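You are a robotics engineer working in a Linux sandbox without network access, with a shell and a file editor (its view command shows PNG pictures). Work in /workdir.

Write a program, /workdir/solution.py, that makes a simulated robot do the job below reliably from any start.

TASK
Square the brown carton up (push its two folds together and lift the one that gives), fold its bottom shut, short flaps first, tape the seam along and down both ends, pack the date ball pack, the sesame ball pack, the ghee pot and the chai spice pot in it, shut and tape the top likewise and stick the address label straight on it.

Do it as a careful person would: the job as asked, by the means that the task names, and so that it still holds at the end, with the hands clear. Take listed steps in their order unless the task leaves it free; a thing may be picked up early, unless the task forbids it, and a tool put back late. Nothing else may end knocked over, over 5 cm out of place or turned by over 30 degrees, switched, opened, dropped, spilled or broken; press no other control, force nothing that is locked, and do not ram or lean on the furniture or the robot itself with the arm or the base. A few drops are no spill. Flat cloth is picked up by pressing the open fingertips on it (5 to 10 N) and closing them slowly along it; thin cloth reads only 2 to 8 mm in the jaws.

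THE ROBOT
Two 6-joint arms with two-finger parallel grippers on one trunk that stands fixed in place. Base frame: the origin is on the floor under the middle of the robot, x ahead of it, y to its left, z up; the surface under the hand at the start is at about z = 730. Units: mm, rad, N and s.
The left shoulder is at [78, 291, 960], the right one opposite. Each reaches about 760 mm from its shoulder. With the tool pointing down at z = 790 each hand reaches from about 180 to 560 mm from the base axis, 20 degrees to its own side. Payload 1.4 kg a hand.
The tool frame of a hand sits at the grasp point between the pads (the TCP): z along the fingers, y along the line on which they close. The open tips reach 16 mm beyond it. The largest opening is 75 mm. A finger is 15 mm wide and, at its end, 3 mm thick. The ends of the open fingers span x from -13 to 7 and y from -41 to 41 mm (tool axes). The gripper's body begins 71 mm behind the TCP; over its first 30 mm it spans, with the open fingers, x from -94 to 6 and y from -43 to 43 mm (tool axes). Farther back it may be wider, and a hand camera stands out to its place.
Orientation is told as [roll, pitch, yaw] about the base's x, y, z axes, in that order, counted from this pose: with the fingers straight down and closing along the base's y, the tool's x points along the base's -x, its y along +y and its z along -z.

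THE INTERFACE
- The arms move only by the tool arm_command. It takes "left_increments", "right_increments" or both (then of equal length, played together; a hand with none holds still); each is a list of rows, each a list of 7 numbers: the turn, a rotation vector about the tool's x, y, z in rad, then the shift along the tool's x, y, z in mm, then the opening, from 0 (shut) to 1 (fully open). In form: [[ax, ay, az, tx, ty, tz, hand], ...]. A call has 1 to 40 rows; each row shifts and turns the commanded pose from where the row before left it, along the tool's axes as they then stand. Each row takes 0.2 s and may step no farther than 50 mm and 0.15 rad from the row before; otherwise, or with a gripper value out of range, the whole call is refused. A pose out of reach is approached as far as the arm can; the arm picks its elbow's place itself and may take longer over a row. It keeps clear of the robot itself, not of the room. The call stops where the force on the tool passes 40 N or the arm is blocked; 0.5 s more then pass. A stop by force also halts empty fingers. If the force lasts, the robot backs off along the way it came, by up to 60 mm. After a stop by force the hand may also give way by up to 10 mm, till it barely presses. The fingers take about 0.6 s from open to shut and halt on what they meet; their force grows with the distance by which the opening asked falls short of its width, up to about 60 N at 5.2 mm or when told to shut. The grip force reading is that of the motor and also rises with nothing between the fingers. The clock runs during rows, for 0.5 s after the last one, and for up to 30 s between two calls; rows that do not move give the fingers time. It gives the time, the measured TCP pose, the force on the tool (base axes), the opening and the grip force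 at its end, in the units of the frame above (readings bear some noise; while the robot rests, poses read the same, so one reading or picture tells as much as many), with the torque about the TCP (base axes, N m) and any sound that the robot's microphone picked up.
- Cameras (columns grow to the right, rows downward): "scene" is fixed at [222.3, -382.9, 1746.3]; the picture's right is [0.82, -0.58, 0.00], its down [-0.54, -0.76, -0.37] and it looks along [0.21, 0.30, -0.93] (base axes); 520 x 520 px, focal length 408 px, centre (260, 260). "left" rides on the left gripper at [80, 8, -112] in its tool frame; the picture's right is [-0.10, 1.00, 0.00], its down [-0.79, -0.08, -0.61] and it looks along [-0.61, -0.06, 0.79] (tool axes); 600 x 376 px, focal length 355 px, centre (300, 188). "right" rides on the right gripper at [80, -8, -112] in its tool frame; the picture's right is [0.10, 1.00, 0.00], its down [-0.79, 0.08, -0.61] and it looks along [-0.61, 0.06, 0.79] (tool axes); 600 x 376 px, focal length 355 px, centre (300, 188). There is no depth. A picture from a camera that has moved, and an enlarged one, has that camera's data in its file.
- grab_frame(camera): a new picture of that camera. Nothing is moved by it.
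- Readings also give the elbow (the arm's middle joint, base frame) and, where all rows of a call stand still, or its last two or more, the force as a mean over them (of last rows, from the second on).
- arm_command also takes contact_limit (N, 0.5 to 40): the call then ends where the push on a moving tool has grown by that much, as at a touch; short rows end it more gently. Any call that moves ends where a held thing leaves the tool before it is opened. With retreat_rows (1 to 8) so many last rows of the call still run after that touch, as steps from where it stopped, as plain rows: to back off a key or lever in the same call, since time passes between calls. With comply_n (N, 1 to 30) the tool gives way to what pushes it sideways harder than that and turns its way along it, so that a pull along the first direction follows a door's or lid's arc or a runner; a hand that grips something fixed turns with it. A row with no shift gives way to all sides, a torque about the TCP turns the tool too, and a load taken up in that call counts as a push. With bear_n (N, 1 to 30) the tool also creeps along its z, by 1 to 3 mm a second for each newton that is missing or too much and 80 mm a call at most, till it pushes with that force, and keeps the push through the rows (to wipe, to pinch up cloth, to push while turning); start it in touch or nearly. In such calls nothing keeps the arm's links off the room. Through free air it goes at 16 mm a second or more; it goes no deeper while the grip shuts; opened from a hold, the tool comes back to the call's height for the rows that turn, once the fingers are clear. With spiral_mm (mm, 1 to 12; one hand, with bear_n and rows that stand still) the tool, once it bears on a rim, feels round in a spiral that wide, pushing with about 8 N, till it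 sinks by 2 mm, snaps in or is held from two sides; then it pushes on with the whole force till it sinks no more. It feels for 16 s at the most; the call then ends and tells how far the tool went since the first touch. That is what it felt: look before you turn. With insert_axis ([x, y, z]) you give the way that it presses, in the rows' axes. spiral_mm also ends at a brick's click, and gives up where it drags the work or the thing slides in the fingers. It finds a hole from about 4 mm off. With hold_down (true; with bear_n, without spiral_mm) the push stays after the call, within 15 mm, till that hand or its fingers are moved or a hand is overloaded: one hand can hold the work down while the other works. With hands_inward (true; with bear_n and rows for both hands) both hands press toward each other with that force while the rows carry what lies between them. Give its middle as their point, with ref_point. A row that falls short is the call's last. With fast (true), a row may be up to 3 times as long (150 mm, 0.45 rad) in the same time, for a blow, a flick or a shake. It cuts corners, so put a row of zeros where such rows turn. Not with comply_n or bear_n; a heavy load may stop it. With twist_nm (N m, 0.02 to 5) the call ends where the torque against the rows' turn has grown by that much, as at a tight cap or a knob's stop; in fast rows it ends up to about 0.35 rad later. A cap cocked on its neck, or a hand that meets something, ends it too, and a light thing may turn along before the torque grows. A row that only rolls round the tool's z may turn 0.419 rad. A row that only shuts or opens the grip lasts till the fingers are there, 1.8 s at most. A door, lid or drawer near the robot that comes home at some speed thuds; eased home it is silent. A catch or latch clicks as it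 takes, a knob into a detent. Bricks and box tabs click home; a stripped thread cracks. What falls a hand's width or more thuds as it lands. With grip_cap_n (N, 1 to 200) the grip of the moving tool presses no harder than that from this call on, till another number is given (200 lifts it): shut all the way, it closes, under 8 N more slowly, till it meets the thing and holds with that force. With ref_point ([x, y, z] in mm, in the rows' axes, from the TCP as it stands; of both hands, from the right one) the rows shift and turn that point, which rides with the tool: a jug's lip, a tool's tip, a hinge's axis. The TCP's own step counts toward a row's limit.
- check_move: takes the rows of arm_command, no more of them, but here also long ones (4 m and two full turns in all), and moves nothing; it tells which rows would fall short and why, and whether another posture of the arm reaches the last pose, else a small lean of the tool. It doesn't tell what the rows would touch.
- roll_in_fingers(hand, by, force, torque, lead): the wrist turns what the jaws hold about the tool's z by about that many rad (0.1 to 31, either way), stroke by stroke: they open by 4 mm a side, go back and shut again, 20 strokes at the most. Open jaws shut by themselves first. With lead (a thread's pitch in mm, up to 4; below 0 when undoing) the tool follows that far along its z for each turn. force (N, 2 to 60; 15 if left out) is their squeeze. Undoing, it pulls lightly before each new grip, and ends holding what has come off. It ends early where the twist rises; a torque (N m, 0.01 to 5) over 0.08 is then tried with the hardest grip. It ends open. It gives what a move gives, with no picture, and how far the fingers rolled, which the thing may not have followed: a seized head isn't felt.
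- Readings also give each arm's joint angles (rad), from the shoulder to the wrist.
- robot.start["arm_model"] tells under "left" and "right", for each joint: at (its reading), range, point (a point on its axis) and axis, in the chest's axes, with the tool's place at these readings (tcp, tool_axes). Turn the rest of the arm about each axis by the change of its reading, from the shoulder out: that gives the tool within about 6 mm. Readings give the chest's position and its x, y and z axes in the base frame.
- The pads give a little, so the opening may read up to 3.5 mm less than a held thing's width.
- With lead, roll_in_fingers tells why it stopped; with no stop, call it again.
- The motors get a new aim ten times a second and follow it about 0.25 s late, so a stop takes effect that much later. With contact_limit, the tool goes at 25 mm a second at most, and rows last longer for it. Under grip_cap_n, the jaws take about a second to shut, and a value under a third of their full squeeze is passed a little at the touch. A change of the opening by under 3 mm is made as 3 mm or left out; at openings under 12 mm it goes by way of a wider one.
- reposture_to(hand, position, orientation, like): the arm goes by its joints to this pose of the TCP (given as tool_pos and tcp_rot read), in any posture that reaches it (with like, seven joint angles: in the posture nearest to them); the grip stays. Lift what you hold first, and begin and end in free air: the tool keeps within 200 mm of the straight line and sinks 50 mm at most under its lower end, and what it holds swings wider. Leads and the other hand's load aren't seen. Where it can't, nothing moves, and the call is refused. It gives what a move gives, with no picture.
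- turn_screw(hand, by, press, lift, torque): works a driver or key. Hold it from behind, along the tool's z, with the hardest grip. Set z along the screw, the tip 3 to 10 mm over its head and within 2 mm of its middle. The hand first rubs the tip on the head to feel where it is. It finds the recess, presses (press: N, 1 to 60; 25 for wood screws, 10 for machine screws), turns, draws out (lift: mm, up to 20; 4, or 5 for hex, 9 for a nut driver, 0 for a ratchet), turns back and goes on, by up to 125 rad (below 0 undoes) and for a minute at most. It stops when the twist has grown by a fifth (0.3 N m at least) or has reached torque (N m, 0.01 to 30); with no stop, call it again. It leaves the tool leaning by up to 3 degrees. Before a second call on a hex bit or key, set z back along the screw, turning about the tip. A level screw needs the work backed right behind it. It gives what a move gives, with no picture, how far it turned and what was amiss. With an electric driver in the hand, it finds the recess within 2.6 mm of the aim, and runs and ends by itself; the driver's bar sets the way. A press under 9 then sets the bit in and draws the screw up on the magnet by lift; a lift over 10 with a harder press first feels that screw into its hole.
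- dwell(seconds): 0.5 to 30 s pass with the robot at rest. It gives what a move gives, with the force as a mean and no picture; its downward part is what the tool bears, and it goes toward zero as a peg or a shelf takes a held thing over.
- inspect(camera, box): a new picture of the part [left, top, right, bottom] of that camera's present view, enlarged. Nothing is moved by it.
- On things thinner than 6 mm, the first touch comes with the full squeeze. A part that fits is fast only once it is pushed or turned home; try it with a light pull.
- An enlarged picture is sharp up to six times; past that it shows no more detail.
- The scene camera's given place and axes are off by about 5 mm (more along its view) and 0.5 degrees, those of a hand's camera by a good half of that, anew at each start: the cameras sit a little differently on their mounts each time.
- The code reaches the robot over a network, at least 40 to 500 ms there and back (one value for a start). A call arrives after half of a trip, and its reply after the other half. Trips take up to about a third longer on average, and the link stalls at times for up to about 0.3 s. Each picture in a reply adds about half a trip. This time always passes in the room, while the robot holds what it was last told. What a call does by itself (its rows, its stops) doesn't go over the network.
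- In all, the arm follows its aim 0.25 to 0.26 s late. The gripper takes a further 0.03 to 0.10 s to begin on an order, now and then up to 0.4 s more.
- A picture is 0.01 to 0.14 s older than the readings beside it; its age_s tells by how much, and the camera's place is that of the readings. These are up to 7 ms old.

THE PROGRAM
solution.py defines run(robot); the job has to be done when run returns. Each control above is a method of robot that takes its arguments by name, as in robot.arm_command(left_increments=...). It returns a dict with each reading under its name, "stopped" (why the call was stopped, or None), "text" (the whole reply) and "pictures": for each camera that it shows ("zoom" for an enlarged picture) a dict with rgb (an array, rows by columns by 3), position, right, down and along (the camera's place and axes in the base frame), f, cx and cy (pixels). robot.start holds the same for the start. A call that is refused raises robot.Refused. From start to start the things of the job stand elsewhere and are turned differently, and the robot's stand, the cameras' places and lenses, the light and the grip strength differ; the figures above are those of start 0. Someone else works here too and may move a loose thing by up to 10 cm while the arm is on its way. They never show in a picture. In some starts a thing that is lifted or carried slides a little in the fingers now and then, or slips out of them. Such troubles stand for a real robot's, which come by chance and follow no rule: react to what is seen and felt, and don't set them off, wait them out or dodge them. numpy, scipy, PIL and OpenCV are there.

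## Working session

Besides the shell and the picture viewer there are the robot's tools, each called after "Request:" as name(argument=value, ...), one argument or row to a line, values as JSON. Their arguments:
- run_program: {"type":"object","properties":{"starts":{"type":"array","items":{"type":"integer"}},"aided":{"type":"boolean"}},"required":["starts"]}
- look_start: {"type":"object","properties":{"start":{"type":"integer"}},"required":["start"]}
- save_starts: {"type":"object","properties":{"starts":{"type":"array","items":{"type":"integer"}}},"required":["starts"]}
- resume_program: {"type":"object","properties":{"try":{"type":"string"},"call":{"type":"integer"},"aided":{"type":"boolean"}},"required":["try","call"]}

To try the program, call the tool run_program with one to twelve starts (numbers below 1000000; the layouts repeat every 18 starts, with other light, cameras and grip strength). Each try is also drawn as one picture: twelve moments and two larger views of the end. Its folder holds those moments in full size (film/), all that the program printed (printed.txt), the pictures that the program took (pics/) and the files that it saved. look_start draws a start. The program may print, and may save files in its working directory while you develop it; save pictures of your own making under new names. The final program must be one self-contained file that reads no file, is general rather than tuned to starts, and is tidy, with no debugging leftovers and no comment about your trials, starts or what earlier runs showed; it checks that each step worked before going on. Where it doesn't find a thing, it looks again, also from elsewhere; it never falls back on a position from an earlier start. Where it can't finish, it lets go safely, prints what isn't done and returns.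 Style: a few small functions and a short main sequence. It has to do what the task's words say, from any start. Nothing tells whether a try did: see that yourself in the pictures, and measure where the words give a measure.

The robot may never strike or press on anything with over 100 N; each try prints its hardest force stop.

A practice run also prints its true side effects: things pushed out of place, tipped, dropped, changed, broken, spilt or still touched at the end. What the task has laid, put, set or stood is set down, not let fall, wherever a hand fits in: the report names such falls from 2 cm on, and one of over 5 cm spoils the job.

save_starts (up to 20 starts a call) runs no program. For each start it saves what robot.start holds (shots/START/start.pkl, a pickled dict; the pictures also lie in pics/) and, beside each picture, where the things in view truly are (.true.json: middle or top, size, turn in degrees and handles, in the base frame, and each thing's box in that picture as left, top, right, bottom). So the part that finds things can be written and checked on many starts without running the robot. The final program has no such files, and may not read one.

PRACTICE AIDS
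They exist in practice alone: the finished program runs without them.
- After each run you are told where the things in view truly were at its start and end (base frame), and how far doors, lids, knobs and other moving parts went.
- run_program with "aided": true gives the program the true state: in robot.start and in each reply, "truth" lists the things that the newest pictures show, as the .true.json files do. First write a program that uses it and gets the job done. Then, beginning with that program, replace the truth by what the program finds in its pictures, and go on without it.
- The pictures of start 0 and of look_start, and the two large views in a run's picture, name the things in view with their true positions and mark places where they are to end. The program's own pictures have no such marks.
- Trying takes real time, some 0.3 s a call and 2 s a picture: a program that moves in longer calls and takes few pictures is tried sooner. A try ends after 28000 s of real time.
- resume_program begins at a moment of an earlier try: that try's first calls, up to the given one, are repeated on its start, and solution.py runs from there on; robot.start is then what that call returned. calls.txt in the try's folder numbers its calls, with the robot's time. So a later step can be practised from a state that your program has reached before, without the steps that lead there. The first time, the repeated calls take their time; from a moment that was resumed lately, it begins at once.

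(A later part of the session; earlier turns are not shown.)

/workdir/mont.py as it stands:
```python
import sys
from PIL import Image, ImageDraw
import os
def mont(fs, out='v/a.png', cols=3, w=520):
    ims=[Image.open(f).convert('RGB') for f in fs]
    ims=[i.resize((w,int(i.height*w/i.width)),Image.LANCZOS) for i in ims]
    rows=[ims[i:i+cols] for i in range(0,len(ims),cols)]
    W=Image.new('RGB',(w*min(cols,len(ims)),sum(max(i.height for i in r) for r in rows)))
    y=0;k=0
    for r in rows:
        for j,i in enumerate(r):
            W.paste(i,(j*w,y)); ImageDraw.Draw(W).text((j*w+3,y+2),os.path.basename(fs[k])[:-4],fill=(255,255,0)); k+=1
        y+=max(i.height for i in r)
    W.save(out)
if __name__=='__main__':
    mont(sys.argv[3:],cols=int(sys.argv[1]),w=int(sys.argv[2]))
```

Request:
run_program(
  starts=[0,1,4,9,12,13,14,15],
  aided=true,
)

```text
start 0: the program ran to its end; ended at 662 s after 303 calls; force stops 0; side effects: none; picture: runs/093_start0/film.png
truly, at the start (base frame, mm): brown carton middle [407.0, -113.0, 732.0], turned -91.0 degrees; date ball pack middle [558.0, 227.0, 761.0], turned -75.0 degrees; brown carton inside top [362.0, -112.0, 808.0], turned -91.0 degrees; sesame ball pack middle [476.0, 205.0, 761.0], turned -75.0 degrees; ghee pot middle [373.0, 224.0, 763.0], turned -75.0 degrees; chai spice pot middle [396.0, 137.0, 761.0], turned -75.0 degrees; address label middle [694.0, -15.0, 805.0], turned -72.0 degrees; brown carton left bottom flap middle [323.0, -77.0, 738.0], turned to 0.0 degrees (shut 90.0, open 0.0); brown carton front bottom flap middle [318.0, -112.0, 732.0], turned to 0.0 degrees (shut 90.0, open 0.0); brown carton left wall middle [408.0, -78.0, 738.0], turned to 2.0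 degrees (shut 90.0, open 0.0); brown carton back bottom flap middle [316.0, -262.0, 741.0], turned to 0.0 degrees (shut 90.0, open 0.0); brown carton back wall middle [405.0, -263.0, 741.0], turned to 178.0 degrees (shut 90.0, open 0.0); brown carton left top flap middle [493.0, -79.0, 738.0], turned to 0.0 degrees (shut 90.0, open 0.0); brown carton front top flap middle [496.0, -115.0, 732.0], turned to 0.0 degrees (shut 90.0, open 0.0); order board middle [461.0, 201.0, 736.0], turned -75.0 degrees; brown carton back top flap middle [493.0, -265.0, 741.0], turned to 0.0 degrees (shut 90.0, open 0.0)
truly, at the end (base frame, mm): brown carton middle [418.0, -112.0, 732.0], turned -71.0 degrees; date ball pack middle [558.0, 227.0, 761.0], turned -75.0 degrees; sesame ball pack middle [446.0, 207.0, 761.0], turned -74.0 degrees; ghee pot middle [373.0, 224.0, 763.0], turned -75.0 degrees; chai spice pot middle [396.0, 137.0, 761.0], turned -75.0 degrees; address label middle [694.0, -15.0, 805.0], turned -72.0 degrees; order board middle [461.0, 201.0, 736.0], turned -75.0 degrees
truly, parts that move: brown carton left bottom flap turns from 90 (shut) to 0 (open) degrees: 0 at the start, 0 to 82.7 on the way, 43.7 at the end; brown carton front bottom flap turns from 90 (shut) to 0 (open) degrees: 0 at the start, -0.1 to 0.1 on the way, 0 at the end; brown carton left wall turns from 90 (shut) to 0 (open) degrees: 2 at the start, 2 to 135 on the way, 86.4 at the end; brown carton back bottom flap turns from 90 (shut) to 0 (open) degrees: 0 at the start, 0 to 0 on the way, -0 at the end; brown carton back wall turns from 90 (shut) to 0 (open) degrees: 178 at the start, 45 to 178 on the way, 93.6 at the end; brown carton left top flap turns from 90 (shut) to 0 (open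) degrees: 0 at the start, 0 to 3.7 on the way, 1 at the end; brown carton front top flap turns from 90 (shut) to 0 (open) degrees: 0 at the start, 0 to 0.1 on the way, 0.1 at the end; brown carton back top flap turns from 90 (shut) to 0 (open) degrees: 0 at the start, 0 to 0 on the way, 0 at the end
  FAILED #6 @211 the flap has not bent ['crease_short_flap:1373']
  FAILED #6 @256 the flap has not bent ['crease_short_flap:1373']
  FAILED #6 @302 the flap has not bent ['crease_short_flap:1373']

start 1: the program ran to its end; ended at 1027 s after 509 calls; force stops 0; side effects: post gun is still touched; picture: runs/093_start1/film.png
truly, at the start (base frame, mm): brown carton middle [327.0, -235.0, 732.0], turned -92.0 degrees; date ball pack middle [380.0, 35.0, 761.0], turned -148.0 degrees; brown carton inside top [282.0, -233.0, 808.0], turned -92.0 degrees; sesame ball pack middle [335.0, 106.0, 761.0], turned -148.0 degrees; ghee pot middle [322.0, 211.0, 763.0], turned -148.0 degrees; chai spice pot middle [246.0, 163.0, 761.0], turned -148.0 degrees; address label middle [587.0, -53.0, 805.0], turned -93.0 degrees; brown carton left wall middle [328.0, -199.0, 738.0], turned to 2.0 degrees (shut 90.0, open 0.0); brown carton left bottom flap middle [243.0, -196.0, 738.0], turned to 0.0 degrees (shut 90.0, open 0.0); brown carton front bottom flap middle [238.0, -231.0, 732.0], turned to 0.0 degrees (shut 90.0, open 0.0); brown carton left top flap middle [413.0, -202.0, 738.0], turned to 0.0 degrees (shut 90.0, open 0.0); brown carton front top flap middle [416.0, -238.0, 732.0], turned to 0.0 degrees (shut 90.0, open 0.0); order board middle [327.0, 119.0, 736.0], turned -148.0 degrees; brown carton back wall middle [322.0, -384.0, 741.0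], turned to 178.0 degrees (shut 90.0, open 0.0); brown carton back bottom flap middle [233.0, -381.0, 741.0], turned to 0.0 degrees (shut 90.0, open 0.0); brown carton back top flap middle [410.0, -388.0, 741.0], turned to 0.0 degrees (shut 90.0, open 0.0)
truly, at the end (base frame, mm): brown carton middle [334.0, -293.0, 856.0], turned -63.0 degrees; date ball pack middle [380.0, 35.0, 761.0], turned -148.0 degrees; brown carton inside top [402.0, -258.0, 901.0], turned -63.0 degrees; sesame ball pack middle [335.0, 106.0, 761.0], turned -148.0 degrees; ghee pot middle [322.0, 211.0, 763.0], turned -148.0 degrees; chai spice pot middle [246.0, 163.0, 761.0], turned -148.0 degrees; address label middle [587.0, -53.0, 805.0], turned -93.0 degrees; red tape gun middle [12.0, -463.0, 969.0], turned 67.0 degrees; order board middle [327.0, 119.0, 736.0], turned -148.0 degrees; brown carton front bottom flap middle [368.0, -276.0, 907.0], turned to 90.2 degrees (shut 90.0, open 0.0); brown carton front top flap middle [334.0, -293.0, 768.0], turned to 0.8 degrees (shut 90.0, open 0.0)
truly, parts that move: brown carton left wall turns from 90 (shut) to 0 (open) degrees: 2 at the start, 2 to 135 on the way, 88.2 at the end; brown carton left bottom flap turns from 90 (shut) to 0 (open) degrees: 0 at the start, 0 to 103.1 on the way, 89.9 at the end; brown carton front bottom flap turns from 90 (shut) to 0 (open) degrees: 0 at the start, -2.3 to 90.5 on the way, 90.2 at the end; brown carton left top flap turns from 90 (shut) to 0 (open) degrees: 0 at the start, 0 to 2.2 on the way, 0.8 at the end; brown carton front top flap turns from 90 (shut) to 0 (open) degrees: 0 at the start, -1.3 to 6.1 on the way, 0.8 at the end; brown carton back wall turns from 90 (shut) to 0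 (open) degrees: 178 at the start, 45 to 178 on the way, 91.8 at the end; brown carton back bottom flap turns from 90 (shut) to 0 (open) degrees: 0 at the start, -3.7 to 90.3 on the way, 90.2 at the end; brown carton back top flap turns from 90 (shut) to 0 (open) degrees: 0 at the start, -0.4 to 6.1 on the way, 0.9 at the end
  FAILED #10 @502 a hand is held up ['tape_seam:1621', 'press_top:1600', 'follow:785']
Traceback (most recent call last):
  File "solution.py", line 2080, in steps
    ok = attempt(bot, name, logged)
  File "solution.py", line 1814, in attempt
    step(bot)
    ~~~~^^^^^
  File "solution.py", line 2073, in logged
    step(bot)
    ~~~~^^^^^
  File "solution.py", line 1607, in tape_seam
    pick_gun(bot, *BACKHAND)
    ~~~~~~~~^^^^^^^^^^^^^^^^
  File "solution.py", line 1499, in pick_gun
    right, gun = bot.right, bot.things['tape gun']
                            ~~~~~~~~~~^^^^^^^^^^^^
KeyError: 'tape gun'

start 4: the program ran to its end; ended at 669 s after 356 calls; force stops 0; side effects: none; picture: runs/093_start4/film.png
truly, at the start (base frame, mm): brown carton middle [423.0, -140.0, 732.0], turned -67.0 degrees; date ball pack middle [316.0, 216.0, 761.0], turned 68.0 degrees; brown carton inside top [383.0, -157.0, 808.0], turned -67.0 degrees; sesame ball pack middle [395.0, 184.0, 761.0], turned 68.0 degrees; ghee pot middle [466.0, 106.0, 763.0], turned 68.0 degrees; chai spice pot middle [500.0, 190.0, 761.0], turned 68.0 degrees; address label middle [636.0, -29.0, 805.0], turned -90.0 degrees; brown carton left bottom flap middle [332.0, -141.0, 738.0], turned to 0.0 degrees (shut 90.0, open 0.0); brown carton front bottom flap middle [342.0, -175.0, 732.0], turned to 0.0 degrees (shut 90.0, open 0.0); brown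 carton left wall middle [409.0, -107.0, 738.0], turned to 2.0 degrees (shut 90.0, open 0.0); brown carton left top flap middle [487.0, -74.0, 738.0], turned to 0.0 degrees (shut 90.0, open 0.0); brown carton front top flap middle [505.0, -104.0, 732.0], turned to 0.0 degrees (shut 90.0, open 0.0); brown carton back bottom flap middle [401.0, -313.0, 741.0], turned to 0.0 degrees (shut 90.0, open 0.0); brown carton back wall middle [483.0, -277.0, 741.0], turned to 178.0 degrees (shut 90.0, open 0.0); brown carton back top flap middle [565.0, -242.0, 741.0], turned to 0.0 degrees (shut 90.0, open 0.0); order board middle [409.0, 178.0, 736.0], turned 68.0 degrees
truly, at the end (base frame, mm): date ball pack middle [316.0, 216.0, 761.0], turned 68.0 degrees; sesame ball pack middle [395.0, 184.0, 761.0], turned 68.0 degrees; ghee pot middle [466.0, 106.0, 763.0], turned 68.0 degrees; chai spice pot middle [500.0, 190.0, 761.0], turned 68.0 degrees; address label middle [636.0, -29.0, 805.0], turned -90.0 degrees; order board middle [409.0, 178.0, 736.0], turned 68.0 degrees
truly, parts that move: brown carton left bottom flap turns from 90 (shut) to 0 (open) degrees: 0 at the start, 0 to 80.3 on the way, 38.8 at the end; brown carton front bottom flap turns from 90 (shut) to 0 (open) degrees: 0 at the start, -3.9 to 0.1 on the way, -1.8 at the end; brown carton left wall turns from 90 (shut) to 0 (open) degrees: 2 at the start, 2 to 135 on the way, 83.9 at the end; brown carton left top flap turns from 90 (shut) to 0 (open) degrees: 0 at the start, 0 to 0 on the way, 0 at the end; brown carton front top flap turns from 90 (shut) to 0 (open) degrees: 0 at the start, 0 to 1.4 on the way, 1.4 at the end; brown carton back bottom flap turns from 90 (shut) to 0 (open) degrees: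 0 at the start, -4.1 to 0 on the way, -1.4 at the end; brown carton back wall turns from 90 (shut) to 0 (open) degrees: 178 at the start, 45 to 178 on the way, 96.1 at the end; brown carton back top flap turns from 90 (shut) to 0 (open) degrees: 0 at the start, 0 to 0 on the way, 0 at the end
  FAILED #7 @271 the flap has not bent ['crease_short_flap:1373']
  FAILED #7 @310 the flap has not bent ['crease_short_flap:1373']
  FAILED #7 @355 the flap has not bent ['crease_short_flap:1373']

start 9: the program ran to its end; ended at 1478 s after 811 calls; force stops 0; side effects: none; picture: runs/093_start9/film.png
truly, at the start (base frame, mm): brown carton middle [411.0, -243.0, 732.0], turned -75.0 degrees; date ball pack middle [329.0, 112.0, 761.0], turned 102.0 degrees; brown carton inside top [368.0, -255.0, 808.0], turned -75.0 degrees; sesame ball pack middle [412.0, 130.0, 761.0], turned 102.0 degrees; ghee pot middle [515.0, 107.0, 763.0], turned 102.0 degrees; chai spice pot middle [495.0, 195.0, 761.0], turned 102.0 degrees; address label middle [679.0, -27.0, 805.0], turned -90.0 degrees; brown carton left bottom flap middle [320.0, -232.0, 738.0], turned to 0.0 degrees (shut 90.0, open 0.0); brown carton left wall middle [402.0, -209.0, 738.0], turned to 2.0 degrees (shut 90.0, open 0.0); brown carton front bottom flap middle [325.0, -266.0, 732.0], turned to 0.0 degrees (shut 90.0, open 0.0); brown carton left top flap middle [484.0, -187.0, 738.0], turned to 0.0 degrees (shut 90.0, open 0.0); brown carton front top flap middle [497.0, -220.0, 732.0], turned to 0.0 degrees (shut 90.0, open 0.0); brown carton back bottom flap middle [365.0, -411.0, 741.0], turned to 0.0 degrees (shut 90.0, open 0.0); brown carton back wall middle [450.0, -388.0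, 741.0], turned to 178.0 degrees (shut 90.0, open 0.0); order board middle [427.0, 134.0, 736.0], turned 102.0 degrees; brown carton right bottom flap middle [378.0, -444.0, 734.0], turned to -0.0 degrees (shut 90.0, open 0.0)
truly, at the end (base frame, mm): brown carton middle [509.0, -34.0, 782.0], turned -46.0 degrees; ghee pot middle [515.0, 107.0, 763.0], turned 102.0 degrees; chai spice pot middle [495.0, 195.0, 761.0], turned 102.0 degrees; address label middle [679.0, -27.0, 805.0], turned -90.0 degrees; order board middle [427.0, 134.0, 736.0], turned 102.0 degrees; brown carton left wall middle [378.0, -9.0, 782.0], turned to 87.4 degrees (shut 90.0, open 0.0); brown carton left top flap middle [378.0, -9.0, 867.0], turned to 0.8 degrees (shut 90.0, open 0.0); brown carton front top flap middle [509.0, -34.0, 871.0], turned to -0.6 degrees (shut 90.0, open 0.0); brown carton back bottom flap middle [430.0, -119.0, 732.0], turned to 90.0 degrees (shut 90.0, open 0.0); brown carton back wall middle [402.0, -145.0, 782.0], turned to 92.6 degrees (shut 90.0, open 0.0); brown carton right bottom flap middle [505.0, -144.0, 735.0], turned to 89.7 degrees (shut 90.0, open 0.0); brown carton back top flap middle [403.0, -145.0, 871.0], turned to 1.1 degrees (shut 90.0, open 0.0); brown carton right wall middle [533.0, -171.0, 782.0], turned to 87.4 degrees (shut 90.0, open 0.0); label feeder middle [705.0, -27.0, 767.0], turned -90.0 degrees; brown carton right top flap middle [533.0, -171.0, 867.0], turned to -1.3 degrees (shut 90.0, open 0.0)
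truly, parts that move: brown carton left bottom flap turns from 90 (shut) to 0 (open) degrees: 0 at the start, 0 to 104.1 on the way, 89.7 at the end; brown carton left wall turns from 90 (shut) to 0 (open) degrees: 2 at the start, 2 to 134.9 on the way, 87.4 at the end; brown carton front bottom flap turns from 90 (shut) to 0 (open) degrees: 0 at the start, -4 to 90.7 on the way, 90 at the end; brown carton left top flap turns from 90 (shut) to 0 (open) degrees: 0 at the start, 0 to 2.7 on the way, 0.8 at the end; brown carton front top flap turns from 90 (shut) to 0 (open) degrees: 0 at the start, -0.6 to 6.8 on the way, -0.6 at the end; brown carton back bottom flap turns from 90 (shut) to 0 (open) degrees: 0 at the start, -3.5 to 90.3 on the way, 90 at the end; brown carton back wall turns from 90 (shut) to 0 (open) degrees: 178 at the start, 45.1 to 178 on the way, 92.6 at the end; brown carton right bottom flap turns from 90 (shut) to 0 (open) degrees: -0 at the start, -0 to 163.4 on the way, 89.7 at the end
  FAILED #15 @749 the ghee pot is not in the fingers ['pack:1702', 'grasp:1473']
  FAILED #15 @779 the ghee pot is not in the fingers ['pack:1702', 'grasp:1473']
  FAILED #15 @810 the ghee pot is not in the fingers ['pack:1702', 'grasp:1473']

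start 12: the program ran to its end; ended at 632 s after 331 calls; force stops 0; side effects: none; picture: runs/093_start12/film.png
truly, at the start (base frame, mm): date ball pack middle [545.0, 310.0, 761.0], turned -17.0 degrees; brown carton inside top [459.0, -127.0, 808.0], turned -97.0 degrees; sesame ball pack middle [520.0, 229.0, 761.0], turned -17.0 degrees; ghee pot middle [448.0, 152.0, 763.0], turned -17.0 degrees; chai spice pot middle [534.0, 125.0, 761.0], turned -17.0 degrees; address label middle [716.0, 37.0, 805.0], turned -78.0 degrees; brown carton left bottom flap middle [423.0, -87.0, 738.0], turned to 0.0 degrees (shut 90.0, open 0.0); brown carton front bottom flap middle [415.0, -122.0, 732.0], turned to 0.0 degrees (shut 90.0, open 0.0); brown carton back bottom flap middle [396.0, -270.0, 741.0], turned to 0.0 degrees (shut 90.0, open 0.0); brown carton left wall middle [507.0, -98.0, 738.0], turned to 2.0 degrees (shut 90.0, open 0.0); brown carton back wall middle [484.0, -281.0, 741.0], turned to 178.0 degrees (shut 90.0, open 0.0); brown carton left top flap middle [591.0, -108.0, 738.0], turned to 0.0 degrees (shut 90.0, open 0.0); brown carton front top flap middle [591.0, -143.0, 732.0], turned to 0.0 degrees (shut 90.0, open 0.0); brown carton back top flap middle [573.0, -292.0, 741.0], turned to 0.0 degrees (shut 90.0, open 0.0); order board middle [515.0, 214.0, 736.0], turned -17.0 degrees
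truly, at the end (base frame, mm): date ball pack middle [545.0, 310.0, 761.0], turned -17.0 degrees; sesame ball pack middle [520.0, 229.0, 761.0], turned -17.0 degrees; ghee pot middle [448.0, 152.0, 763.0], turned -17.0 degrees; chai spice pot middle [534.0, 125.0, 761.0], turned -17.0 degrees; address label middle [716.0, 37.0, 805.0], turned -78.0 degrees; order board middle [515.0, 214.0, 736.0], turned -17.0 degrees
truly, parts that move: brown carton left bottom flap turns from 90 (shut) to 0 (open) degrees: 0 at the start, 0 to 79.2 on the way, 37.9 at the end; brown carton front bottom flap turns from 90 (shut) to 0 (open) degrees: 0 at the start, -2.2 to 0.1 on the way, -0.8 at the end; brown carton back bottom flap turns from 90 (shut) to 0 (open) degrees: 0 at the start, -5.4 to 0 on the way, -1.2 at the end; brown carton left wall turns from 90 (shut) to 0 (open) degrees: 2 at the start, 2 to 135 on the way, 84.9 at the end; brown carton back wall turns from 90 (shut) to 0 (open) degrees: 178 at the start, 45 to 178 on the way, 95.1 at the end; brown carton left top flap turns from 90 (shut) to 0 (open) degrees: 0 at the start, 0 to 0 on the way, 0 at the end; brown carton front top flap turns from 90 (shut) to 0 (open) degrees: 0 at the start, 0 to 1 on the way, 1 at the end; brown carton back top flap turns from 90 (shut) to 0 (open) degrees: 0 at the start, 0 to 0 on the way, 0 at the end
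  FAILED #7 @252 the flap has not bent ['crease_short_flap:1373']
  FAILED #7 @290 the flap has not bent ['crease_short_flap:1373']
  FAILED #7 @330 the flap has not bent ['crease_short_flap:1373']

start 13: the program ran to its end; ended at 2335 s after 1175 calls; force stops 0; side effects: none; picture: runs/093_start13/film.png
truly, at the start (base frame, mm): brown carton middle [442.0, -160.0, 732.0], turned -64.0 degrees; date ball pack middle [489.0, 282.0, 761.0], turned -15.0 degrees; brown carton inside top [402.0, -180.0, 808.0], turned -64.0 degrees; sesame ball pack middle [467.0, 200.0, 761.0], turned -15.0 degrees; ghee pot middle [399.0, 119.0, 763.0], turned -15.0 degrees; chai spice pot middle [486.0, 96.0, 761.0], turned -15.0 degrees; address label middle [648.0, -33.0, 805.0], turned -97.0 degrees; brown carton left bottom flap middle [350.0, -166.0, 738.0], turned to 0.0 degrees (shut 90.0, open 0.0); brown carton front bottom flap middle [362.0, -199.0, 732.0], turned to 0.0 degrees (shut 90.0, open 0.0); brown carton left wall middle [427.0, -129.0, 738.0], turned to 2.0 degrees (shut 90.0, open 0.0); brown carton left top flap middle [503.0, -92.0, 738.0], turned to 0.0 degrees (shut 90.0, open 0.0); brown carton back bottom flap middle [427.0, -334.0, 741.0], turned to 0.0 degrees (shut 90.0, open 0.0); brown carton front top flap middle [522.0, -122.0, 732.0], turned to 0.0 degrees (shut 90.0, open 0.0); brown carton back wall middle [507.0, -295.0, 741.0], turned to 178.0 degrees (shut 90.0, open 0.0); brown carton back top flap middle [587.0, -257.0, 741.0], turned to 0.0 degrees (shut 90.0, open 0.0); order board middle [464.0, 185.0, 736.0], turned -15.0 degrees
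truly, at the end (base frame, mm): brown carton middle [502.0, -47.0, 782.0], turned -43.0 degrees; address label middle [467.0, -77.0, 835.0], turned -132.0 degrees; order board middle [464.0, 185.0, 736.0], turned -15.0 degrees
truly, parts that move: brown carton left bottom flap turns from 90 (shut) to 0 (open) degrees: 0 at the start, 0 to 104.3 on the way, 89.7 at the end; brown carton front bottom flap turns from 90 (shut) to 0 (open) degrees: 0 at the start, -3.6 to 90.7 on the way, 90 at the end; brown carton left wall turns from 90 (shut) to 0 (open) degrees: 2 at the start, 2 to 135 on the way, 87.5 at the end; brown carton left top flap turns from 90 (shut) to 0 (open) degrees: 0 at the start, 0 to 97.9 on the way, 89.8 at the end; brown carton back bottom flap turns from 90 (shut) to 0 (open) degrees: 0 at the start, -3.3 to 90.3 on the way, 90 at the end; brown carton front top flap turns from 90 (shut) to 0 (open) degrees: 0 at the start, -1.3 to 90.3 on the way, 90.1 at the end; brown carton back wall turns from 90 (shut) to 0 (open) degrees: 178 at the start, 45 to 178 on the way, 92.5 at the end; brown carton back top flap turns from 90 (shut) to 0 (open) degrees: 0 at the start, -0.7 to 90.5 on the way, 89.8 at the end
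  FAILED #16 @739 the chai spice pot is not to be seen ['pack:1694', 'locate:909']
  FAILED #16 @763 the chai spice pot is not to be seen ['pack:1694', 'locate:909']
END 22 @ 1175

start 14: the program ran to its end; ended at 881 s after 447 calls; force stops 1, the hardest at 40 N; side effects: none; picture: runs/093_start14/film.png
truly, at the start (base frame, mm): brown carton middle [504.0, -93.0, 732.0], turned -77.0 degrees; date ball pack middle [522.0, 321.0, 761.0], turned -16.0 degrees; brown carton inside top [461.0, -103.0, 808.0], turned -77.0 degrees; sesame ball pack middle [499.0, 239.0, 761.0], turned -16.0 degrees; ghee pot middle [429.0, 161.0, 763.0], turned -16.0 degrees; chai spice pot middle [516.0, 136.0, 761.0], turned -16.0 degrees; address label middle [694.0, 30.0, 805.0], turned -79.0 degrees; order board middle [495.0, 225.0, 736.0], turned -16.0 degrees; brown carton left bottom flap middle [414.0, -78.0, 738.0], turned to 0.0 degrees (shut 90.0, open 0.0); brown carton front bottom flap middle [418.0, -113.0, 732.0], turned to 0.0 degrees (shut 90.0, open 0.0); brown carton left wall middle [496.0, -59.0, 738.0], turned to 2.0 degrees (shut 90.0, open 0.0); brown carton back bottom flap middle [452.0, -259.0, 741.0], turned to 0.0 degrees (shut 90.0, open 0.0); brown carton left top flap middle [579.0, -39.0, 738.0], turned to 0.0 degrees (shut 90.0, open 0.0); brown carton back wall middle [539.0, -239.0, 741.0], turned to 178.0 degrees (shut 90.0, open 0.0); brown carton front top flap middle [591.0, -73.0, 732.0], turned to 0.0 degrees (shut 90.0, open 0.0); label feeder middle [720.0, 35.0, 767.0], turned -79.0 degrees
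truly, at the end (base frame, mm): date ball pack middle [522.0, 321.0, 761.0], turned -16.0 degrees; sesame ball pack middle [499.0, 239.0, 761.0], turned -16.0 degrees; ghee pot middle [429.0, 161.0, 763.0], turned -16.0 degrees; chai spice pot middle [516.0, 136.0, 761.0], turned -16.0 degrees; address label middle [694.0, 30.0, 805.0], turned -79.0 degrees; order board middle [495.0, 225.0, 736.0], turned -16.0 degrees
truly, parts that move: brown carton left bottom flap turns from 90 (shut) to 0 (open) degrees: 0 at the start, 0 to 78 on the way, 33.5 at the end; brown carton front bottom flap turns from 90 (shut) to 0 (open) degrees: 0 at the start, -5.6 to 0.1 on the way, -1.2 at the end; brown carton left wall turns from 90 (shut) to 0 (open) degrees: 2 at the start, 2 to 135 on the way, 83.7 at the end; brown carton back bottom flap turns from 90 (shut) to 0 (open) degrees: 0 at the start, -6.3 to 0 on the way, -1.8 at the end; brown carton left top flap turns from 90 (shut) to 0 (open) degrees: 0 at the start, 0 to 0 on the way, 0 at the end; brown carton back wall turns from 90 (shut) to 0 (open) degrees: 178 at the start, 45 to 178 on the way, 96.3 at the end; brown carton front top flap turns from 90 (shut) to 0 (open) degrees: 0 at the start, 0 to 1.3 on the way, 1.3 at the end; brown carton back top flap turns from 90 (shut) to 0 (open) degrees: 0 at the start, 0 to 0 on the way, 0 at the end
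  FAILED #2 @135 the fold slips from the fingers ['square:1182', 'push_open:1162', 'go:1159', 'lead_fold:1145']
  FAILED #6 @281 the flap has not bent ['crease_short_flap:1373']
  FAILED #7 @360 the flap has not bent ['crease_short_flap:1373']
  FAILED #7 @405 the flap has not bent ['crease_short_flap:1373']
  FAILED #7 @446 the flap has not bent ['crease_short_flap:1373']

start 15: the program ran to its end; ended at 718 s after 357 calls; force stops 0; side effects: none; picture: runs/093_start15/film.png
truly, at the start (base frame, mm): date ball pack middle [400.0, 287.0, 761.0], turned 41.0 degrees; brown carton inside top [440.0, -116.0, 808.0], turned -89.0 degrees; sesame ball pack middle [455.0, 223.0, 761.0], turned 41.0 degrees; ghee pot middle [483.0, 121.0, 763.0], turned 41.0 degrees; chai spice pot middle [551.0, 180.0, 761.0], turned 41.0 degrees; address label middle [718.0, 19.0, 805.0], turned -75.0 degrees; brown carton left bottom flap middle [399.0, -82.0, 738.0], turned to 0.0 degrees (shut 90.0, open 0.0); brown carton front bottom flap middle [396.0, -117.0, 732.0], turned to 0.0 degrees (shut 90.0, open 0.0); brown carton back bottom flap middle [398.0, -267.0, 741.0], turned to 0.0 degrees (shut 90.0, open 0.0); brown carton left wall middle [484.0, -80.0, 738.0], turned to 2.0 degrees (shut 90.0, open 0.0); brown carton back wall middle [487.0, -265.0, 741.0], turned to 178.0 degrees (shut 90.0, open 0.0); brown carton left top flap middle [569.0, -79.0, 738.0], turned to 0.0 degrees (shut 90.0, open 0.0); brown carton front top flap middle [573.0, -114.0, 732.0], turned to 0.0 degrees (shut 90.0, open 0.0); brown carton back top flap middle [576.0, -264.0, 741.0], turned to 0.0 degrees (shut 90.0, open 0.0); order board middle [465.0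, 211.0, 736.0], turned 41.0 degrees
truly, at the end (base frame, mm): date ball pack middle [400.0, 287.0, 761.0], turned 41.0 degrees; sesame ball pack middle [455.0, 223.0, 761.0], turned 41.0 degrees; ghee pot middle [483.0, 121.0, 763.0], turned 41.0 degrees; chai spice pot middle [551.0, 180.0, 761.0], turned 41.0 degrees; address label middle [718.0, 19.0, 805.0], turned -75.0 degrees; order board middle [465.0, 211.0, 736.0], turned 41.0 degrees
truly, parts that move: brown carton left bottom flap turns from 90 (shut) to 0 (open) degrees: 0 at the start, 0 to 77.8 on the way, 33.5 at the end; brown carton front bottom flap turns from 90 (shut) to 0 (open) degrees: 0 at the start, -3.7 to 0.6 on the way, -1.4 at the end; brown carton back bottom flap turns from 90 (shut) to 0 (open) degrees: 0 at the start, -6.6 to 0 on the way, -2.2 at the end; brown carton left wall turns from 90 (shut) to 0 (open) degrees: 2 at the start, 2 to 135 on the way, 83.5 at the end; brown carton back wall turns from 90 (shut) to 0 (open) degrees: 178 at the start, 45 to 178 on the way, 96.5 at the end; brown carton left top flap turns from 90 (shut) to 0 (open) degrees: 0 at the start, 0 to 1.4 on the way, 1.1 at the end; brown carton front top flap turns from 90 (shut) to 0 (open) degrees: 0 at the start, 0 to 1.4 on the way, 1.4 at the end; brown carton back top flap turns from 90 (shut) to 0 (open) degrees: 0 at the start, 0 to 0 on the way, 0 at the end
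  FAILED #7 @270 the flap has not bent ['crease_short_flap:1373']
  FAILED #7 @313 the flap has not bent ['crease_short_flap:1373']
  FAILED #7 @356 the flap has not bent ['crease_short_flap:1373']
```

```bash
cd /workdir; for s in 0 4 12 15; do grep -A1 -B3 -m1 "flaps 0 {1: 0\|flaps 0 {1: 36, -1: 0}.*XX\|FAILED" runs/093_start$s/log.txt | cut -c1-150; done; python3 mont.py 4 380 runs/093_start0/fit211.jpg runs/093_start4/fit271.jpg runs/093_start12/fit252.jpg runs/093_start15/fit270.jpg
```

```text
  see 183 carton sure 1.7 [ 420 -114  809  108] moved [ 3  2  0 -1]
  T 183  c[ 418 -117  809] d[-3  4  0] r[1 0 0] w86.5 up[0 -0 0 0] dn[? -0 ? 0]
  see 211 carton sure 2.3 [ 419 -115  809  108] moved [-2 -2  0  1]
  flaps 0 {1: 0, -1: 0}
  FAILED #6 @211 the flap has not bent ['crease_short_flap:1373']
  T 248  c[ 427 -140  808] d[-10   0  -1] r[1 0 0] w86.3 up[43 -0 0 -0] dn[0 ? ? 0]
  see 271 carton sure 2.1 [ 430 -130  809  112] moved [6 0 0 2]
  flaps 0 {1: 36, -1: 0}
  FAILED #7 @271 the flap has not bent ['crease_short_flap:1373']
    271  l [282.1 403.6 969.7] e [ 0.1  0.1 -0.3] [ 0.1 -0.5 -0.4] F [-0.2 -0.1  0.4] o 52.3
  T 224  c[ 425 -128  809] d[-7  1  0] r[1 0 0] w86.2 up[41 -0 0 0] dn[0 -0 ? 0]
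  see 252 carton sure 1.9 [ 426 -122  809  109] moved [ 2 -1  0  1]
  flaps 0 {1: 36, -1: 0}
  FAILED #7 @252 the flap has not bent ['crease_short_flap:1373']
    252  l [283.  406.7 969.5] e [ 1.   3.2 -0.5] [ 0.3 -0.4  0. ] F [-0.1 -0.4  0.4] o 52.7
  T 247  c[ 430 -131  809] d[ 1 -3  0] r[1 0 0] w86.6 up[39 -0 0 0] dn[1 -0 ? 0]
  see 270 carton sure 2.1 [ 433 -136  809  110] moved [ 5 -2  0  0]
  flaps 0 {1: 36, -1: 0}
  FAILED #7 @270 the flap has not bent ['crease_short_flap:1373']
    270  l [285.6 405.4 969. ] e [ 3.5  1.8 -1. ] [ 0.3 -0.  -0.2] F [-0.1 -0.3  0.4] o 52.8
```

View /workdir/v/a.png

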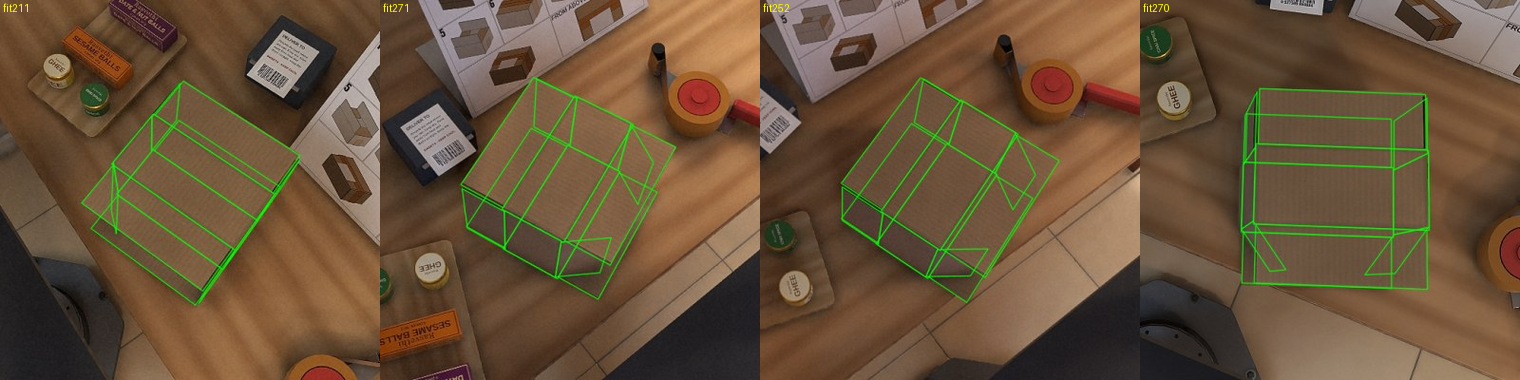

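```bash
cd /workdir && tail -32 runs/093_start1/log.txt | grep -v "^ *File\|~~~\|^    [a-z]" | cut -c1-170; echo; grep -A12 "^#14" runs/093_start9/log.txt | cut -c1-170; echo; grep -A22 "^#15" runs/093_start13/log.txt | cut -c1-170; python3 mont.py 3 480 runs/093_start1/f502.png runs/093_start9/f749.png runs/093_start13/f739.png runs/093_start9/fit74[0-9].jpg runs/093_start13/fit739.jpg
```

```text
  see 444 tape g sure 1.6 [ 282 -533  759   20] moved [-1 -3  0  2]
  see 459 carton sure 2.1 [ 401 -258  856  118] moved [-1  0  0  0]
  T 459  c[ 403 -260  856] d[-3 -1  0] r[ 0  0 -1] w88.1 up[88 92 53 51] dn[1 ? ? ?]
  !! 496 stopped in row 8 (left hand): the arm was blocked (hand on something outside); the commanded pose is now the measured one
  !! 498 heard: rip, rip
  !! 498 stopped in row 16 (left hand): the arm was blocked (hand on something outside); the commanded pose is now the measured one
  !! 501 stopped in row 1 (left hand): the arm was blocked (hand on something outside); the commanded pose is now the measured one
  FAILED #10 @502 a hand is held up ['tape_seam:1621', 'press_top:1600', 'follow:785']
    502  l [ 431.3 -175.1  918.9] e [ 2.5 -0.7 -6. ] [ 1.5 -0.5  0.9] F [-0.2  0.1  1.7] o 0.0
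    502  r [ 406.2 -269.   919.7] e [-4.2  6.2 -2.3] [0.5 0.4 0.5] F [-0.3  0.3 -7.9] o 21.8
  T 503 f502 c[ 403 -261  856] d[-4 -1  0] r[ 0  0 -2] w88.2 up[90 92 90 90] dn[1 ? ? 1]
Trouble while trying to tape the bottom: a hand is held up
  !! 506 heard: snap
  see 508 carton sure 2.7 [ 402 -258  856  118] moved [1 0 0 0]
Traceback (most recent call last):
KeyError: 'tape gun'

#10 tape the bottom @438 t1027 cpu 11 m -0.13l[ 444 -136  933] s -5l[ 428 -176  911] g 17 <<< rips 9 snaps 1

#14 draw the packs clear of the flaps @686 t1352 cpu 0 m 0.22 s -6l[ 527 -170  758] g 34 <<<
  T 722 s14 c[455 -90 782] d[ 6 -3  0] r[0 0 1] w87.4 up[1 -1 1 -1] dn[? 90 90 90]
       date  [ 22  28 -26] y-2 t0
       sesam [ 19 -38 -26] y1 t0
  see 724 carton sure 2.6 [454 -91 782 133] moved [-2  6  0  0]
  see 725 ghee p sure 0.9 [433 122 763   0] moved [-79  20   0   0] true-seen [ 82 -16   0] 12 NOT FOUND
  see 726 ghee p sure 1.2 [434 122 763   0] moved [-78  19   0   0] true-seen [ 81 -15   0] 12
  see 731 ghee p sure 0.8 [433 122 763   0] moved [-1  0  0  0] true-seen [ 82 -15   0] 12 NOT FOUND
  see 732 ghee p sure 0.9 [433 122 763   0] moved [-1  0  0  0] true-seen [ 82 -15   0] 12 NOT FOUND
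  see 734 ghee p sure 1.2 [433 122 763   0] moved [-1  0  0  0] true-seen [ 82 -15   0] 12
  see 739 ghee p sure 0.7 [433 122 763   0] moved [0 0 0 0] true-seen [ 82 -15   0] 12 NOT FOUND
  FAILED #15 @749 the ghee pot is not in the fingers ['pack:1702', 'grasp:1473']
    749  l [433.  122.7 778.8] e [-0.1  0.7 -2.2] [0.  0.3 0.1] F [ 0.1 -0.2 -0.4] o 74.9

#15 pack the ghee pot @681 t1406 cpu 5 m 0.13 s 6 g 22 
  T 719 s15 c[438 -97 782] d[-5  1  0] r[0 0 0] w87.5 up[0 -2 1 -1] dn[90 ? 90 ?]
       date  [ 30  25 -26] y-2 t0
       sesam [ 29 -37 -26] y4 t0
       ghee  [18 37 14] y36 t0
  see 721 carton sure 2.6 [434 -92 782 138] moved [0 0 0 0]
  see 722 chai s sure 0.0 [614 -13 761   0] moved [ 133 -115    0    0] true-seen [-128  109    0] -15 NOT FOUND
  see 723 chai s sure -0.0 [ 617 -106  761    0] moved [ 136 -208    0    0] true-seen [-131  202    0] -15 NOT FOUND
  see 727 chai s sure 0.5 [481 100 761   0] moved [ 0 -2  0  0] true-seen [ 5 -4  0] -15 NOT FOUND
  see 730 chai s sure 0.6 [482 101 761   0] moved [0 0 0 0] true-seen [ 4 -5  0] -15 NOT FOUND
  see 733 chai s sure 0.3 [481 102 761   0] moved [0 0 0 0] true-seen [ 5 -6  0] -15 NOT FOUND
  see 736 chai s sure 0.0 [483 103 761   0] moved [2 1 0 0] true-seen [ 3 -7  0] -15 NOT FOUND
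  see 739 chai s sure 0.9 [480 102 761   0] moved [-2  0  0  0] true-seen [ 6 -6  0] -15 NOT FOUND
  FAILED #16 @739 the chai spice pot is not to be seen ['pack:1694', 'locate:909']
    739  l [497.7 340.4 939. ] e [-0.4 -0.4 -0.5] [-0.6 -0.4  0.5] F [-0.5  0.4 -0.2] o 75.0
    739  r [ -28.8 -527.   966.1] e [ 2.9  0.2 -3.9] [ 0.  -0.2 -0.1] F [-0.2  0.1  3.2] o 0.0
  T 740 f739 c[437 -95 782] d[-4  0  0] r[0 0 0] w87.5 up[0 ? ? -1] dn[? ? ? ?]
       date  [ 29  25 -25] y-2 t0
       sesam [ 27 -36 -26] y4 t0
Trouble while trying to pack the chai spice pot: the chai spice pot is not to be seen
  see 745 carton sure 2.6 [434 -92 782 138] moved [0 0 0 0]
  see 746 chai s sure 0.0 [609 -33 761   0] moved [ 128 -134    0    0] true-seen [-123  129    0] -15 NOT FOUND
  see 747 chai s sure -0.0 [ 617 -106  761    0] moved [ 136 -208    0    0] true-seen [-131  202    0] -15 NOT FOUNDTraceback (most recent call last):
  File "/workdir/mont.py", line 16, in <module>
    mont(sys.argv[3:],cols=int(sys.argv[1]),w=int(sys.argv[2]))
    ~~~~^^^^^^^^^^^^^^^^^^^^^^^^^^^^^^^^^^^^^^^^^^^^^^^^^^^^^^^
  File "/workdir/mont.py", line 5, in mont
    ims=[Image.open(f).convert('RGB') for f in fs]
         ~~~~~~~~~~^^^
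    fp = builtins.open(filename, "rb")
FileNotFoundError: [Errno 2] No such file or directory: 'runs/093_start9/fit74[0-9].jpg'
```

View /workdir/v/a.png

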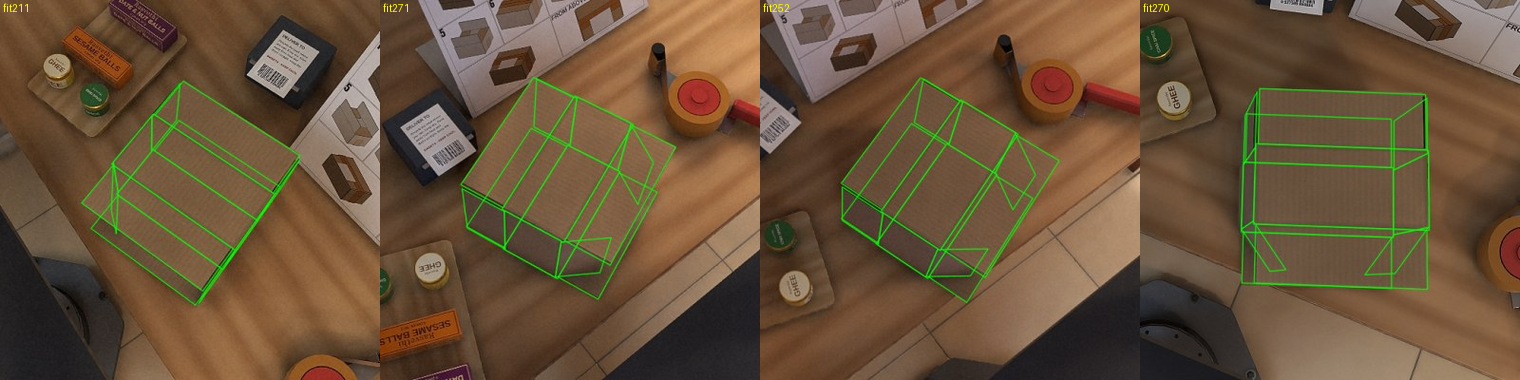

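```bash
cd /workdir && python3 mont.py 3 480 runs/093_start1/f502.png runs/093_start9/fit726.jpg runs/093_start13/fit723.jpg runs/093_start9/fit731.jpg runs/093_start13/fit730.jpg runs/093_start13/fit739.jpg; grep -B12 -A3 "FAILED #2" runs/093_start14/log.txt | cut -c1-170
```

```text
  see 77 board sure 4.0 [493 230 736 -16] moved [-16 -56   0 -16] true-seen [ 2 -5  0] 0
  see 78 ghee p sure 4.4 [428 166 763   0] moved [ -81 -120    0    0] true-seen [ 1 -5  0] -16
  see 79 chai s sure 3.4 [515 140 761   0] moved [   6 -146    0    0] true-seen [ 1 -4  0] -16
#0 find the things @0 t208 cpu 27 m 0.11 s 999 g 34 
  T 80 s0 [('', ([504.0, -93.0, 732.0], -77.0))]
  see 85 tape g sure 1.3 [ 523 -460  759   -4] moved [1 0 0 1]
  see 109 tape g sure 1.1 [ 527 -476  759   -4] moved [1 0 0 1]
#1 make room beside the carton @80 t258 cpu 5 m 0.22 s 999 g 44 
  T 110 s1 [('', ([504.0, -93.0, 732.0], -77.0))]
  see 117 carton sure 2.2 [ 522 -160  740   13] moved [1 0 0 0]
  T 117  [('', ([504.0, -93.0, 732.0], -77.0)), ('left', 2.0)]
  !! 122 stopped in row 2 (right hand): the force on the tool passed its limit at 40 N (the readings are from after the stop); the commanded pose is now the me
  FAILED #2 @135 the fold slips from the fingers ['square:1182', 'push_open:1162', 'go:1159', 'lead_fold:1145']
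    135  l [472.1  26.7 734. ] e [-5.   0.5  0.5] [ 0.4  0.9 -0.2] F [  2.9  -8.5 -16.8] o 6.2
    135  r [ 524.4 -264.4  756.5] e [-37.9  67.9  -1.5] [10.9  9.   1.8] F [0.1 0.1 0.6] o 39.5
  T 136 f135 [('', ([506.0, -81.0, 735.0], -79.0)), ('left', 2.0)]
```

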